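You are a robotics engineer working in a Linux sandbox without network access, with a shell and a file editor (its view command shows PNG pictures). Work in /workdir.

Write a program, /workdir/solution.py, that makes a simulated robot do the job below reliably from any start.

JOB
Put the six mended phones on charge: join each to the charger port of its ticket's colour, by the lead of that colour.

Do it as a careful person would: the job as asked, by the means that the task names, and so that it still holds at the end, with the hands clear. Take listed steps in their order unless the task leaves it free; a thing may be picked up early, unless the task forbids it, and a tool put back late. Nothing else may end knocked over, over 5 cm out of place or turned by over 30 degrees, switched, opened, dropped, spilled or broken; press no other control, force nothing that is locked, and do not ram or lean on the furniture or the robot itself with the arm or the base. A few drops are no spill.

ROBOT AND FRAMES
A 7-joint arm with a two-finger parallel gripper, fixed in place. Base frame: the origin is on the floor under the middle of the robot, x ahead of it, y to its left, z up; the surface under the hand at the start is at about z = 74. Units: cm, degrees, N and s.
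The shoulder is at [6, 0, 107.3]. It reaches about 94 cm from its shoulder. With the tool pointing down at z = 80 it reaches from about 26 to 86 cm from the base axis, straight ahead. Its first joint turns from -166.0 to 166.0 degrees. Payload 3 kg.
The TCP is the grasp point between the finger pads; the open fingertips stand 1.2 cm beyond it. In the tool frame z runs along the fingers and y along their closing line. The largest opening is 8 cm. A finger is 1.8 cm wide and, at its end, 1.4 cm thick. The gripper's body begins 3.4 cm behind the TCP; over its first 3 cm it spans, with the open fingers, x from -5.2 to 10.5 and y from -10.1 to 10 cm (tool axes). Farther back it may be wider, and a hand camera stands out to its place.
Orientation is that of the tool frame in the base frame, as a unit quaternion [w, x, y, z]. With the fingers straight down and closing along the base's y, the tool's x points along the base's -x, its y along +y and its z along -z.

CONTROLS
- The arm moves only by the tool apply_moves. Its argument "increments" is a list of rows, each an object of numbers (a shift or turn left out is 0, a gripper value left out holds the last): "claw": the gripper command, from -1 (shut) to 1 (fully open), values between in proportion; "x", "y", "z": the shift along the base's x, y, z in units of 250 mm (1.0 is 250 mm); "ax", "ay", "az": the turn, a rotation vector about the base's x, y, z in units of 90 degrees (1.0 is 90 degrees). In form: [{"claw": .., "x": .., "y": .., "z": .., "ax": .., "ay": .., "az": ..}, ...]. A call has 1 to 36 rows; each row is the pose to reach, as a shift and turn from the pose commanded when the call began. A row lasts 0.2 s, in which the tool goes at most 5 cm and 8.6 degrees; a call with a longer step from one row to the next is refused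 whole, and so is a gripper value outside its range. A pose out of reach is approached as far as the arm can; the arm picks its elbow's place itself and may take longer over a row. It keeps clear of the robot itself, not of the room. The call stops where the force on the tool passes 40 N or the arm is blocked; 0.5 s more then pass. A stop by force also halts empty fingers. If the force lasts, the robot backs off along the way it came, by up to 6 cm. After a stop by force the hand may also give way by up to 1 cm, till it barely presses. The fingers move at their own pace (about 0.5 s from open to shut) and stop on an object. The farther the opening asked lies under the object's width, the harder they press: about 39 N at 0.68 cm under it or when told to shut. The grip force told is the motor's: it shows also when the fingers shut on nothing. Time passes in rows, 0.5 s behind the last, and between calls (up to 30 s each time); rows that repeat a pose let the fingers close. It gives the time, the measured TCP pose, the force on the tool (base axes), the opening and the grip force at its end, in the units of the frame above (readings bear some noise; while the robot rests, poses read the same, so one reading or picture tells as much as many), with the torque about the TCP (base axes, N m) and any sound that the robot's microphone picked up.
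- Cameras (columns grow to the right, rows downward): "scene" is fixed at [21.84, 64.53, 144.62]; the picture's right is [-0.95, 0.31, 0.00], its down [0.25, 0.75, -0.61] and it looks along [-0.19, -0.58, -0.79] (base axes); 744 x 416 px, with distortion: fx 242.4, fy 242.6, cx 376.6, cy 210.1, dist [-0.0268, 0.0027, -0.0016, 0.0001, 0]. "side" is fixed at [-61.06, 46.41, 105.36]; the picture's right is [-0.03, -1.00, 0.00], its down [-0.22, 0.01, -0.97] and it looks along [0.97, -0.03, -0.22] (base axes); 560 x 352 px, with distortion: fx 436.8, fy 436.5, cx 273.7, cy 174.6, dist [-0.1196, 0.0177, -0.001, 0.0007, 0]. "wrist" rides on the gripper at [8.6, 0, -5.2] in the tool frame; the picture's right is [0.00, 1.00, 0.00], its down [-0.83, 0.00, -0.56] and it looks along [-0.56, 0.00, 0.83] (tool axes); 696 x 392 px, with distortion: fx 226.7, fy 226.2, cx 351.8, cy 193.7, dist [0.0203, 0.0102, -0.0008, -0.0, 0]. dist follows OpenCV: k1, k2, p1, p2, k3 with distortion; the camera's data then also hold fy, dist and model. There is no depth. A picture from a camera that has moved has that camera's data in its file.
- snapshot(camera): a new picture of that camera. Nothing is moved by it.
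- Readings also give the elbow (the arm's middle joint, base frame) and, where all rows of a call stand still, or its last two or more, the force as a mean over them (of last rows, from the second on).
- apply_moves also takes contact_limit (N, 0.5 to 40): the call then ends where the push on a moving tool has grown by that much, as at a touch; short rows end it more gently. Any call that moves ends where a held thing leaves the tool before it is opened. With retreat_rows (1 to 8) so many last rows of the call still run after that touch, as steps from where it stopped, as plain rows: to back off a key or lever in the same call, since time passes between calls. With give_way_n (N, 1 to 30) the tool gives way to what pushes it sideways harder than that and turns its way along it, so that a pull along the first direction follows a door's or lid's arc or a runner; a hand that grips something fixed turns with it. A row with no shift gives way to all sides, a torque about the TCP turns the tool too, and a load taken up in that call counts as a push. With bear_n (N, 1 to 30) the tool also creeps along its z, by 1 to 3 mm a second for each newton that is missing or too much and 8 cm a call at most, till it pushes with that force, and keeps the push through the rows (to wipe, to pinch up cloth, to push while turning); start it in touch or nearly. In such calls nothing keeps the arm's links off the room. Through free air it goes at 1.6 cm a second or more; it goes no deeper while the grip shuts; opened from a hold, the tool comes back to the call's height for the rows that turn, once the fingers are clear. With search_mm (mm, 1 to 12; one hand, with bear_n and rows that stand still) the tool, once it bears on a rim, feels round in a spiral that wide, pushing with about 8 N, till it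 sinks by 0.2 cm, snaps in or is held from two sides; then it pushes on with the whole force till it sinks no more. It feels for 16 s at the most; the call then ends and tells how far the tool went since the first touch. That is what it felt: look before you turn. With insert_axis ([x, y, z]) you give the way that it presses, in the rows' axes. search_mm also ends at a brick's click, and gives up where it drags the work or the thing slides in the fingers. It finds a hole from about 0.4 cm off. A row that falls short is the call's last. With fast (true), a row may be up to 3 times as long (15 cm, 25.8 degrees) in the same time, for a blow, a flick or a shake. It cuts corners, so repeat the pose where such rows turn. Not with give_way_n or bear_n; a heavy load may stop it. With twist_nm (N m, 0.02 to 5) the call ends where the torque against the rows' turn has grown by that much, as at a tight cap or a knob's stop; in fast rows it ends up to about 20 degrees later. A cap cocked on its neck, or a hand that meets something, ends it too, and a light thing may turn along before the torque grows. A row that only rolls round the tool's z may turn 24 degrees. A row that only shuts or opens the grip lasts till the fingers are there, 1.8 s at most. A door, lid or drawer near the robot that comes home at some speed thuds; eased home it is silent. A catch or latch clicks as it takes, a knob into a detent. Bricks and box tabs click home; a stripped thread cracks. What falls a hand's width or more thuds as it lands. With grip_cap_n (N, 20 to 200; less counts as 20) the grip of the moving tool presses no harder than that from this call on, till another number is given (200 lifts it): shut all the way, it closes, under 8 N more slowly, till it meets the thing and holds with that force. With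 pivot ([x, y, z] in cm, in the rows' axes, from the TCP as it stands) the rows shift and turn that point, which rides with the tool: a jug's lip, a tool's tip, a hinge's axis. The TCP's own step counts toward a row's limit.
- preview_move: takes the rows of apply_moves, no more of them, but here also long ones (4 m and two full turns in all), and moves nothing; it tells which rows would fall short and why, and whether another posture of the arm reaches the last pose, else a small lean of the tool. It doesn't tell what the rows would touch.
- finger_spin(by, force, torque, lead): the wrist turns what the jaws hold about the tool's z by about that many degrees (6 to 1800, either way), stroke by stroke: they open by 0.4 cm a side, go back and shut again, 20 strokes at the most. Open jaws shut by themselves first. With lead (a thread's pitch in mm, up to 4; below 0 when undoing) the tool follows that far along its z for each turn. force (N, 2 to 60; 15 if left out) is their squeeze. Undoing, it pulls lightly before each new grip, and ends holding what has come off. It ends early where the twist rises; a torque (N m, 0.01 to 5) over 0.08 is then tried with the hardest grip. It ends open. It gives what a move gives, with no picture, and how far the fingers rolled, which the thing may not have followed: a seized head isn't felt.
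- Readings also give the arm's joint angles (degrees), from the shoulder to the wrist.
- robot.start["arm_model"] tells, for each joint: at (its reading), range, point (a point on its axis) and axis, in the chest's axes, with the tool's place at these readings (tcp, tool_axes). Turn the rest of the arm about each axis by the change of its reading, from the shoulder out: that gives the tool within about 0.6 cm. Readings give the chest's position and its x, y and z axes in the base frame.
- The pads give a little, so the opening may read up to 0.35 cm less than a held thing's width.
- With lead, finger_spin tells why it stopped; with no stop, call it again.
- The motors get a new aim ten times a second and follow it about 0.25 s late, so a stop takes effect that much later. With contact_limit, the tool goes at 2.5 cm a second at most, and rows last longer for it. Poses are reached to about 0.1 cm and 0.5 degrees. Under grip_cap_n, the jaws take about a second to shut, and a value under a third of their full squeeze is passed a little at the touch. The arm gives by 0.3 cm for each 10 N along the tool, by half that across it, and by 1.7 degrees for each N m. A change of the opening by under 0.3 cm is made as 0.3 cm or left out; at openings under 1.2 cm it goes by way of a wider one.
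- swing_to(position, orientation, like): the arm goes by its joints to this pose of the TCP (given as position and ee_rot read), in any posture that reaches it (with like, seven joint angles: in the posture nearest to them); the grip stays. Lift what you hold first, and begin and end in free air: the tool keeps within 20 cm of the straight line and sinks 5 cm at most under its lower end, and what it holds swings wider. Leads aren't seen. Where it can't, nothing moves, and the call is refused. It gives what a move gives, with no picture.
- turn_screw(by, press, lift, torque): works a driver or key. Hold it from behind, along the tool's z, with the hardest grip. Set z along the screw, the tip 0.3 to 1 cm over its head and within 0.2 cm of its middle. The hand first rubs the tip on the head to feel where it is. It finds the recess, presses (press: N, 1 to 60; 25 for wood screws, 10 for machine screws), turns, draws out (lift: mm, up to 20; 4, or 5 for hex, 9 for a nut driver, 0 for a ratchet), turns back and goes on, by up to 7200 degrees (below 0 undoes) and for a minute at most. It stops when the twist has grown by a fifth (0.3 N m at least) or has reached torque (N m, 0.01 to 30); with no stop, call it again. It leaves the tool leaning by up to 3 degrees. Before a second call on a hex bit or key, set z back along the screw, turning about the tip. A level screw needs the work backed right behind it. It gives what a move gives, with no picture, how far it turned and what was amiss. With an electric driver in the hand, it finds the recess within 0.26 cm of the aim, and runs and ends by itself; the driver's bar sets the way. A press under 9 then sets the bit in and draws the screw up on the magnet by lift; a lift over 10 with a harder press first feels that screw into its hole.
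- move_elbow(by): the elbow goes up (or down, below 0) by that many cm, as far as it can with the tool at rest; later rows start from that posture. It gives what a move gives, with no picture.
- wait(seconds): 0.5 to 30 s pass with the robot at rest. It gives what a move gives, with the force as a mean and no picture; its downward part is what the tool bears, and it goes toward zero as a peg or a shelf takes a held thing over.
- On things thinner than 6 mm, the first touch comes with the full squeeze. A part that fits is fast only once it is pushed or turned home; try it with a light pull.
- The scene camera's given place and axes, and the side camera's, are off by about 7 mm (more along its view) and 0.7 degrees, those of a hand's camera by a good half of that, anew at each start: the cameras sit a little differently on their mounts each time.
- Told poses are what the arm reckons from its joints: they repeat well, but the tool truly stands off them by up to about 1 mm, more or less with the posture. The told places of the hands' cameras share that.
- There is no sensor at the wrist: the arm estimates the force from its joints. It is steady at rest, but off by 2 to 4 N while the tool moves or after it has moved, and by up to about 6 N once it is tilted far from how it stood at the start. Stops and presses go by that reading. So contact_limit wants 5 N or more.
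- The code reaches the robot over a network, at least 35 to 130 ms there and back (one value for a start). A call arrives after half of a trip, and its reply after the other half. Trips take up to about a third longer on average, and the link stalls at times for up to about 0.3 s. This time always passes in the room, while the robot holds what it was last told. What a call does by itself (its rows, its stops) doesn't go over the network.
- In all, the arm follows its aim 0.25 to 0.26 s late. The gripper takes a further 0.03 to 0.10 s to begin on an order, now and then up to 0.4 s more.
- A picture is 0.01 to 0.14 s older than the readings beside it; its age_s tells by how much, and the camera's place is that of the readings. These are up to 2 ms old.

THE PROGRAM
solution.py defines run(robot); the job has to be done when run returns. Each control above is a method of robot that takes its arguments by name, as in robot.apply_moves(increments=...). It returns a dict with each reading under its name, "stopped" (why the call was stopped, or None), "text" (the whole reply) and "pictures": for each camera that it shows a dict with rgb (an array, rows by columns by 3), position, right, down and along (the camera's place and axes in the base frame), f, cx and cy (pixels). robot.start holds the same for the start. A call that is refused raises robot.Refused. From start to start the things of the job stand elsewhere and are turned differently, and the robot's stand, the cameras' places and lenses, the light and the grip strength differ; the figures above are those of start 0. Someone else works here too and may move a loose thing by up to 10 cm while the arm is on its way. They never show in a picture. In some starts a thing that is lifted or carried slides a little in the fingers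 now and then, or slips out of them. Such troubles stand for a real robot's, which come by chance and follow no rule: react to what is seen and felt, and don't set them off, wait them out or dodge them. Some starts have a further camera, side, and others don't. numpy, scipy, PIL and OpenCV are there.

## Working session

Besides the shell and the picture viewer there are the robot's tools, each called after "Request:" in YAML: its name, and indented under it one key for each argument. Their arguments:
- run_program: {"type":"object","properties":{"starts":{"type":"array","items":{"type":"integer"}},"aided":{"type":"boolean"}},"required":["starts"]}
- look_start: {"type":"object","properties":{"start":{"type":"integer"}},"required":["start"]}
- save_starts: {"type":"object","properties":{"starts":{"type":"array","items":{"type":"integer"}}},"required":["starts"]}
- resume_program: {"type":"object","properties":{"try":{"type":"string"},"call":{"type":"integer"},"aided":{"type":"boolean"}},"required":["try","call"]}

Start 0 reads:
time_s: 0.0
position: [8.79, 45.76, 101.75]
ee_rot: [0.0, 0.0, 1.0, 0.0]
contact_force: [0.0, 0.0, 0.0]
torque: [0.0, 0.0, 0.0]
grip_width: 8.0
grasp_force: 0.1
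joint angles: [68.3, -11.9, 18.0, 139.8, 4.7, 51.6, 83.0]
elbow: [4.09, 1.98, 139.8]
chest position: [0.01, 0.0, 107.29]
chest axes: [[1.0, 0.0, 0.0], [0.0, 1.0, 0.0], [0.0, 0.0, 1.0]]
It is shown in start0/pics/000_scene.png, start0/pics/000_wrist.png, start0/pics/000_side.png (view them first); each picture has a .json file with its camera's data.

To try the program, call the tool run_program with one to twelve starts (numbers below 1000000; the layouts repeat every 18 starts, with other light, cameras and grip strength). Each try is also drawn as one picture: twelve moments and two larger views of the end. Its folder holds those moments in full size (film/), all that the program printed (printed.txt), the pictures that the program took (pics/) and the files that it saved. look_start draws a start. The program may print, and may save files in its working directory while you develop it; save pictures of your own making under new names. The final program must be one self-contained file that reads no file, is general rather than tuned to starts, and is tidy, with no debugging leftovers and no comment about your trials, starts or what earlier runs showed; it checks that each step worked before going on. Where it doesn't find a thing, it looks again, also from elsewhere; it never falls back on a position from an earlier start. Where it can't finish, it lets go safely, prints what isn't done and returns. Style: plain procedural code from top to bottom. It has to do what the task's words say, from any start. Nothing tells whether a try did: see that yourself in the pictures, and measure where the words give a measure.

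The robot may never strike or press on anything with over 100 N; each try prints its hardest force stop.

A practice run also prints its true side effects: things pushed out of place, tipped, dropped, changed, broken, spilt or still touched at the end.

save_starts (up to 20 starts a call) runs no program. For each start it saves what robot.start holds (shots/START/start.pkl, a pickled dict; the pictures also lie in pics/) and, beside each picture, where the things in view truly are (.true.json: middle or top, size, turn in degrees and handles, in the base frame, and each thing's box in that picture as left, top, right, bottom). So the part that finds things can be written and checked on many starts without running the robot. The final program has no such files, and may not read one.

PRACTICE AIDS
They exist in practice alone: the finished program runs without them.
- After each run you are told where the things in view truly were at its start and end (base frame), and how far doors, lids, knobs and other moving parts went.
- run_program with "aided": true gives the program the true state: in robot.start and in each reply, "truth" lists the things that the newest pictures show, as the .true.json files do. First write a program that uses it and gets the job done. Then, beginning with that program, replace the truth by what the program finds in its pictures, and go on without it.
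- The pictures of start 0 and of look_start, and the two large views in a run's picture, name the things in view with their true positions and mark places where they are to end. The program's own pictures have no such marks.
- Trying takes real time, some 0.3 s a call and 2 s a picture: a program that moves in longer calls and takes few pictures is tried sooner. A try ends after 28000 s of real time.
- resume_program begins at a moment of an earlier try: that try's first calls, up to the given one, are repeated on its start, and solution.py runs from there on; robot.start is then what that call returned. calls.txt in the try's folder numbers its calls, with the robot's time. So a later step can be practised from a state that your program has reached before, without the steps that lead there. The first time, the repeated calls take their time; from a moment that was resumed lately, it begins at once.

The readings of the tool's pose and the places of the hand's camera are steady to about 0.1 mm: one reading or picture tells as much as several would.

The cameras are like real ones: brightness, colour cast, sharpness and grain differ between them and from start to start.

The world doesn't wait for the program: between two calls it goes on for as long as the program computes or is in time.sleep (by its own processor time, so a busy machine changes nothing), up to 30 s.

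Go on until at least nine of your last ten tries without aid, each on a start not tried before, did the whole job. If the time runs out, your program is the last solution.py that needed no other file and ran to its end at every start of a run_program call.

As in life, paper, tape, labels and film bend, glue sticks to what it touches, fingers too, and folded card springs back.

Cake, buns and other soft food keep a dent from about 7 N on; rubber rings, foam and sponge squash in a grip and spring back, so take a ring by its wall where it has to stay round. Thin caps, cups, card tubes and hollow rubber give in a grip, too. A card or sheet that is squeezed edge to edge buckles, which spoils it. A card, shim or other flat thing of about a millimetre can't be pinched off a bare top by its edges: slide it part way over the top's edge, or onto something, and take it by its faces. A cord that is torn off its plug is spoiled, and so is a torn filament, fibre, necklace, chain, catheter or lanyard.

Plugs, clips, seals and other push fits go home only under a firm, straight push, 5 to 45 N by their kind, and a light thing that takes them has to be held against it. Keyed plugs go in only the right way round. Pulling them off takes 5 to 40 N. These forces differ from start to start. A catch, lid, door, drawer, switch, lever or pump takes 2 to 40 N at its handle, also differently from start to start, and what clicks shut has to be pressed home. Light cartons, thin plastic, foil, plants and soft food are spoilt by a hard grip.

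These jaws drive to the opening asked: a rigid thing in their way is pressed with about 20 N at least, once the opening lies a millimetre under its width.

```bash
cd /workdir; ls -laR . | head -50; cat start0/pics/*.json; nproc; free -g; python3 -V; pip list 2>/dev/null
```

```text
.:
total 16
drwxr-xr-x  4 agent agent 4096 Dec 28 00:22 .
drwxr-xr-x 22 root  root  4096 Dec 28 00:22 ..
drwxr-xr-x  2 agent agent 4096 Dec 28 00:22 pics
drwxr-xr-x  3 agent agent 4096 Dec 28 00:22 start0

./pics:
total 8
drwxr-xr-x 2 agent agent 4096 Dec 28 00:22 .
drwxr-xr-x 4 agent agent 4096 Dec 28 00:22 ..

./start0:
total 12
drwxr-xr-x 3 agent agent 4096 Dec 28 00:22 .
drwxr-xr-x 4 agent agent 4096 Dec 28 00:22 ..
drwxr-xr-x 2 agent agent 4096 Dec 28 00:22 pics

./start0/pics:
total 1100
drwxr-xr-x 2 agent agent   4096 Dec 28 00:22 .
drwxr-xr-x 3 agent agent   4096 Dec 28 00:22 ..
-rw-r--r-- 1 agent agent    275 Jan  1  1970 000_scene.json
-rw-r--r-- 1 agent agent 452890 Jan  1  1970 000_scene.png
-rw-r--r-- 1 agent agent    274 Jan  1  1970 000_side.json
-rw-r--r-- 1 agent agent 279935 Jan  1  1970 000_side.png
-rw-r--r-- 1 agent agent    267 Jan  1  1970 000_wrist.json
-rw-r--r-- 1 agent agent 367308 Jan  1  1970 000_wrist.png
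{"position": [21.84, 64.53, 144.62], "right": [-0.9506, 0.3104, 0.0], "down": [0.2454, 0.7516, -0.6123], "along": [-0.1901, -0.5821, -0.7906], "f": 242.4, "cx": 376.6, "cy": 210.1, "fy": 242.6, "dist": [-0.0268, 0.0027, -0.0016, 0.0001, 0], "model": "radial", "age_s": 0.065}{"position": [-61.06, 46.41, 105.36], "right": [-0.0339, -0.9994, 0.0], "down": [-0.2227, 0.0075, -0.9749], "along": [0.9743, -0.033, -0.2228], "f": 436.8, "cx": 273.7, "cy": 174.6, "fy": 436.5, "dist": [-0.1196, 0.0177, -0.001, 0.0007, 0], "model": "radial", "age_s": 0.11}{"position": [0.14, 45.7, 107.06], "right": [0.0006, 1.0, 0.0012], "down": [0.8281, -0.0012, 0.5605], "along": [0.5605, 0.0006, -0.8281], "f": 226.7, "cx": 351.8, "cy": 193.7, "fy": 226.2, "dist": [0.0203, 0.0102, -0.0008, -0.0, 0], "model": "radial", "age_s": 0.037}2
               total        used        free      shared  buff/cache   available
Mem:               3           0           3           0           0           3
Swap:              0           0           0
Python 3.13.15
```

View /workdir/start0/pics/000_scene.png

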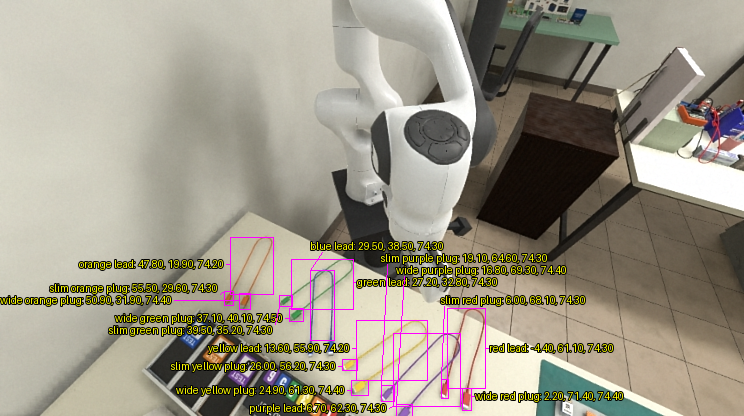

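View /workdir/start0/pics/000_wrist.png

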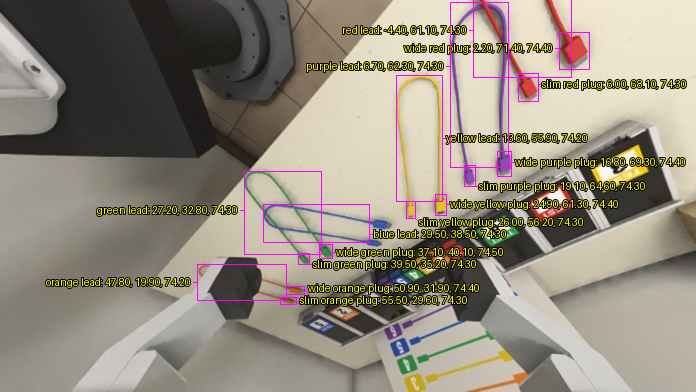

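View /workdir/start0/pics/000_side.png

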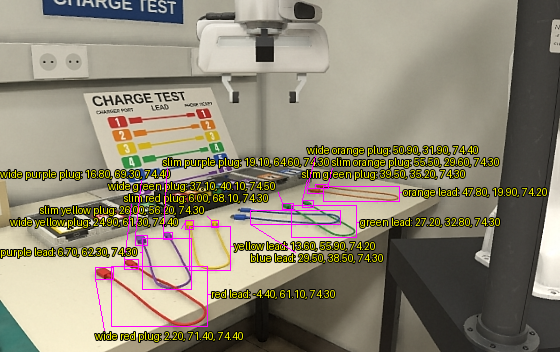

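Request:
save_starts:
  starts: [0,1,2,3,4,5,6,7,8,9,10,11,12,13,14,15,16,17]

```text
shots/0: start.pkl, pics/000_scene.true.json, pics/000_wrist.true.json, pics/000_side.true.json
shots/1: start.pkl, pics/000_scene.true.json, pics/000_wrist.true.json, pics/000_side.true.json
shots/2: start.pkl, pics/000_scene.true.json, pics/000_wrist.true.json, pics/000_side.true.json
shots/3: start.pkl, pics/000_scene.true.json, pics/000_wrist.true.json, pics/000_side.true.json
shots/4: start.pkl, pics/000_scene.true.json, pics/000_wrist.true.json, pics/000_side.true.json
shots/5: start.pkl, pics/000_scene.true.json, pics/000_wrist.true.json, pics/000_side.true.json
shots/6: start.pkl, pics/000_scene.true.json, pics/000_wrist.true.json, pics/000_side.true.json
shots/7: start.pkl, pics/000_scene.true.json, pics/000_wrist.true.json, pics/000_side.true.json
shots/8: start.pkl, pics/000_scene.true.json, pics/000_wrist.true.json, pics/000_side.true.json
shots/9: start.pkl, pics/000_scene.true.json, pics/000_wrist.true.json, pics/000_side.true.json
shots/10: start.pkl, pics/000_scene.true.json, pics/000_wrist.true.json, pics/000_side.true.json
shots/11: start.pkl, pics/000_scene.true.json, pics/000_wrist.true.json, pics/000_side.true.json
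shots/12: start.pkl, pics/000_scene.true.json, pics/000_wrist.true.json, pics/000_side.true.json
shots/13: start.pkl, pics/000_scene.true.json, pics/000_wrist.true.json, pics/000_side.true.json
shots/14: start.pkl, pics/000_scene.true.json, pics/000_wrist.true.json, pics/000_side.true.json
shots/15: start.pkl, pics/000_scene.true.json, pics/000_wrist.true.json, pics/000_side.true.json
shots/16: start.pkl, pics/000_scene.true.json, pics/000_wrist.true.json, pics/000_side.true.json
shots/17: start.pkl, pics/000_scene.true.json, pics/000_wrist.true.json, pics/000_side.true.json
```

```bash
cd /workdir; ls -R shots | head -40; python3 -c "import numpy, scipy, cv2, PIL; print(numpy.__version__, scipy.__version__, cv2.__version__, PIL.__version__)"; python3 -c "import matplotlib; print(matplotlib.__version__)"; which gcc g++ cc
```

```text
shots:
0
1
10
11
12
13
14
15
16
17
2
3
4
5
6
7
8
9

shots/0:
pics
start.pkl

shots/0/pics:
000_scene.json
000_scene.png
000_scene.true.json
000_side.json
000_side.png
000_side.true.json
000_wrist.json
000_wrist.png
000_wrist.true.json

shots/1:
pics
start.pkl

shots/1/pics:
2.3.5 1.16.1 4.12.0 12.3.0Traceback (most recent call last):
  File "<string>", line 1, in <module>
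    import matplotlib; print(matplotlib.__version__)
    ^^^^^^^^^^^^^^^^^
ModuleNotFoundError: No module named 'matplotlib'
which: no gcc in (/usr/local/sbin:/usr/local/bin:/usr/sbin:/usr/bin:/sbin:/bin)
which: no g++ in (/usr/local/sbin:/usr/local/bin:/usr/sbin:/usr/bin:/sbin:/bin)
which: no cc in (/usr/local/sbin:/usr/local/bin:/usr/sbin:/usr/bin:/sbin:/bin)
```

```bash
cd /workdir; cat shots/0/pics/000_wrist.true.json; echo; python3 -c "
import pickle
d=pickle.load(open('shots/0/start.pkl','rb'))
for k,v in d.items():
    if k=='pictures':
        for c,p in v.items(): print(c,{a:(b if a!='rgb' else b.shape) for a,b in p.items()})
    else: print(k,v)
"; ls shots/*/pics/*side.png
```

```text
{"time_s": 0.0, "things": [{"name": "yellow lead", "centre": [13.6, 55.9, 74.2], "corners": [[23.0, 60.8, 74.4], [5.2, 56.0, 74.2], [5.9, 52.2, 74.2], [24.4, 55.8, 74.3]], "top_z": 74.4, "box": [396, 75, 442, 201]}, {"name": "wide yellow plug", "centre": [24.9, 61.3, 74.4], "size": [1.6, 0.8, 4.3], "yaw": -77.0, "tilt": 90, "foot_top_z": [74.0, 74.8], "box": [435, 194, 446, 215]}, {"name": "slim yellow plug", "centre": [26.0, 56.2, 74.3], "size": [1.2, 0.7, 3.8], "yaw": -77.0, "tilt": 90, "foot_top_z": [74.0, 74.7], "box": [406, 201, 415, 218]}, {"name": "red lead", "centre": [-4.4, 61.1, 74.3], "corners": [[4.8, 66.8, 74.3], [0.9, 69.9, 74.4], [-11.8, 56.6, 74.1], [-8.9, 53.9, 74.1]], "top_z": 74.6, "box": [473, -15, 571, 77]}, {"name": "wide red plug", "centre": [2.2, 71.4, 74.4], "size": [1.6, 0.8, 4.3], "yaw": -41.0, "tilt": 90, "foot_top_z": [74.0, 74.8], "box": [559, 32, 589, 69]}, {"name": "slim red plug", "centre": [6.0, 68.1, 74.3], "size": [1.2, 0.7, 3.8], "yaw": -45.0, "tilt": 90, "foot_top_z": [74.0, 74.7], "box": [518, 73, 538, 101]}, {"name": "green lead", "centre":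 [27.2, 32.8, 74.3], "corners": [[35.3, 39.3, 74.6], [18.8, 31.2, 74.2], [20.4, 27.7, 74.2], [38.0, 34.5, 74.3]], "top_z": 74.6, "box": [244, 171, 321, 254]}, {"name": "wide green plug", "centre": [37.1, 40.1, 74.5], "size": [1.6, 0.8, 4.3], "yaw": -66.0, "tilt": 88, "foot_top_z": [74.0, 75.0], "box": [319, 244, 332, 258]}, {"name": "slim green plug", "centre": [39.5, 35.2, 74.3], "size": [1.2, 0.7, 3.8], "yaw": -65.0, "tilt": 90, "foot_top_z": [74.0, 74.7], "box": [298, 253, 309, 264]}, {"name": "purple lead", "centre": [6.7, 62.3, 74.3], "corners": [[15.0, 68.5, 74.4], [-1.8, 61.1, 74.3], [-0.3, 57.6, 74.2], [17.5, 63.9, 74.3]], "top_z": 74.6, "box": [450, 2, 508, 167]}, {"name": "wide purple plug", "centre": [16.8, 69.3, 74.4], "size": [1.6, 0.8, 4.3], "yaw": -65.0, "tilt": 90, "foot_top_z": [74.0, 74.8], "box": [497, 151, 511, 176]}, {"name": "slim purple plug", "centre": [19.1, 64.6, 74.3], "size": [1.2, 0.7, 3.8], "yaw": -65.0, "tilt": 90, "foot_top_z": [74.0, 74.7], "box": [464, 165, 475, 186]}, {"name": "orange lead", "centre": [47.8, 19.9, 74.2], "corners": [[54.7, 28.0, 74.3], [50.0, 30.2, 74.4], [42.3, 13.4, 74.2], [45.7, 11.5, 74.2]], "top_z": 74.4, "box": [197, 264, 286, 300]}, {"name": "wide orange plug", "centre": [50.9, 31.9, 74.4], "size": [1.6, 0.8, 4.3], "yaw": -27.0, "tilt": 90, "foot_top_z": [74.0, 74.8], "box": [286, 286, 304, 294]}, {"name": "slim orange plug", "centre": [55.5, 29.6, 74.3], "size": [1.2, 0.7, 3.8], "yaw": -27.0, "tilt": 90, "foot_top_z": [74.0, 74.7], "box": [280, 297, 296, 304]}, {"name": "blue lead", "centre": [29.5, 38.5, 74.3], "corners": [[34.4, 48.1, 74.3], [29.2, 49.0, 74.4], [25.7, 30.9, 74.4], [29.4, 30.0, 74.6]], "top_z": 74.6, "box": [263, 204, 369, 242]}]}
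stopped None
text time_s: 0.0
position: [8.79, 45.76, 101.75]
ee_rot: [0.0, 0.0, 1.0, 0.0]
contact_force: [0.0, 0.0, 0.0]
torque: [0.0, 0.0, 0.0]
grip_width: 8.0
grasp_force: 0.1
joint angles: [68.3, -11.9, 18.0, 139.8, 4.7, 51.6, 83.0]
elbow: [4.09, 1.98, 139.8]
chest position: [0.01, 0.0, 107.29]
chest axes: [[1.0, 0.0, 0.0], [0.0, 1.0, 0.0], [0.0, 0.0, 1.0]]
time_s 0.0
position [8.79, 45.76, 101.75]
ee_rot [0.0, 0.0, 1.0, 0.0]
contact_force [0.0, 0.0, 0.0]
torque [0.0, 0.0, 0.0]
grip_width 8.0
grasp_force 0.1
joint angles [68.3, -11.9, 18.0, 139.8, 4.7, 51.6, 83.0]
elbow [4.09, 1.98, 139.8]
chest position [0.01, 0.0, 107.29]
chest axes [[1.0, 0.0, 0.0], [0.0, 1.0, 0.0], [0.0, 0.0, 1.0]]
scene {'position': array([ 21.84,  64.53, 144.62]), 'right': array([-0.9506,  0.3104,  0.    ]), 'down': array([ 0.2454,  0.7516, -0.6123]), 'along': array([-0.1901, -0.5821, -0.7906]), 'f': 242.4, 'cx': 376.6, 'cy': 210.1, 'fy': 242.6, 'dist': array([-0.0268,  0.0027, -0.0016,  0.0001,  0.    ]), 'model': 'radial', 'age_s': 0.065, 'rgb': (416, 744, 3)}
wrist {'position': array([  0.14,  45.7 , 107.06]), 'right': array([6.0e-04, 1.0e+00, 1.2e-03]), 'down': array([ 0.8281, -0.0012,  0.5605]), 'along': array([ 5.605e-01,  6.000e-04, -8.281e-01]), 'f': 226.7, 'cx': 351.8, 'cy': 193.7, 'fy': 226.2, 'dist': array([ 0.0203,  0.0102, -0.0008, -0.    ,  0.    ]), 'model': 'radial', 'age_s': 0.037, 'rgb': (392, 696, 3)}
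side {'position': array([-61.06,  46.41, 105.36]), 'right': array([-0.0339, -0.9994,  0.    ]), 'down': array([-0.2227,  0.0075, -0.9749]), 'along': array([ 0.9743, -0.033 , -0.2228]), 'f': 436.8, 'cx': 273.7, 'cy': 174.6, 'fy': 436.5, 'dist': array([-0.1196,  0.0177, -0.001 ,  0.0007,  0.    ]), 'model': 'radial', 'age_s': 0.11, 'rgb': (352, 560, 3)}
arm_model {'at': [68.26, -11.94, 17.96, 139.84, 4.67, 51.62, 82.96], 'range': [[-164.0, 164.0], [-99.0, 99.0], [-164.0, 164.0], [6.0, 174.0], [-164.0, 164.0], [-33.0, 179.0], [-209.0, 119.0]], 'point': [[6.0, 0.0, 0.0], [6.0, 0.0, 0.0], [3.58, -6.07, 30.92], [4.06, 2.0, 32.54], [7.71, 37.03, 15.15], [7.71, 37.03, 15.15], [8.79, 45.76, 4.45]], 'axis': [[0.0, 0.0, 1.0], [-0.9289, 0.3704, 0.0], [-0.0766, -0.1921, 0.9784], [-0.9954, 0.0721, -0.0638], [0.0961, 0.7781, -0.6208], [-0.9924, 0.1227, 0.0001], [-0.0001, 0.0001, -1.0]], 'slides': [False, False, False, False, False, False, False], 'tcp': [8.79, 45.76, -5.55], 'tool_axes': [[-1.0, 0.0002, 0.0001], [0.0002, 1.0, 0.0001], [-0.0001, 0.0001, -1.0]]}
shots/0/pics/000_side.png
shots/1/pics/000_side.png
shots/10/pics/000_side.png
shots/11/pics/000_side.png
shots/12/pics/000_side.png
shots/13/pics/000_side.png
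shots/14/pics/000_side.png
shots/15/pics/000_side.png
shots/16/pics/000_side.png
shots/17/pics/000_side.png
shots/2/pics/000_side.png
shots/3/pics/000_side.png
shots/4/pics/000_side.png
shots/5/pics/000_side.png
shots/6/pics/000_side.png
shots/7/pics/000_side.png
shots/8/pics/000_side.png
shots/9/pics/000_side.png
```

```bash
cd /workdir; mkdir -p v; python3 -c "
import cv2,numpy as np
for c in ['scene','wrist','side']:
    im=cv2.imread(f'shots/0/pics/000_{c}.png')
    cv2.imwrite(f'v/{c}.png',cv2.resize(im,None,fx=2.4,fy=2.4,interpolation=cv2.INTER_CUBIC))
for c in ['scene','wrist']:
  for j in range(2):
    ims=[cv2.imread(f'shots/{i}/pics/000_{c}.png') for i in range(9*j,9*j+9)]
    print([i.shape for i in ims])
    ims=[cv2.resize(i,(696,392)) for i in ims]
    cv2.imwrite(f'v/all_{c}{j}.png',np.vstack([np.hstack(ims[3*r:3*r+3]) for r in range(3)]))
"
```

```text
[(416, 744, 3), (416, 744, 3), (416, 744, 3), (416, 744, 3), (416, 744, 3), (416, 744, 3), (416, 744, 3), (416, 744, 3), (416, 744, 3)]
[(416, 744, 3), (416, 744, 3), (416, 744, 3), (416, 744, 3), (416, 744, 3), (416, 744, 3), (416, 744, 3), (416, 744, 3), (416, 744, 3)]
[(392, 696, 3), (392, 696, 3), (392, 696, 3), (392, 696, 3), (392, 696, 3), (392, 696, 3), (392, 696, 3), (392, 696, 3), (392, 696, 3)]
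[(392, 696, 3), (392, 696, 3), (392, 696, 3), (392, 696, 3), (392, 696, 3), (392, 696, 3), (392, 696, 3), (392, 696, 3), (392, 696, 3)]
```

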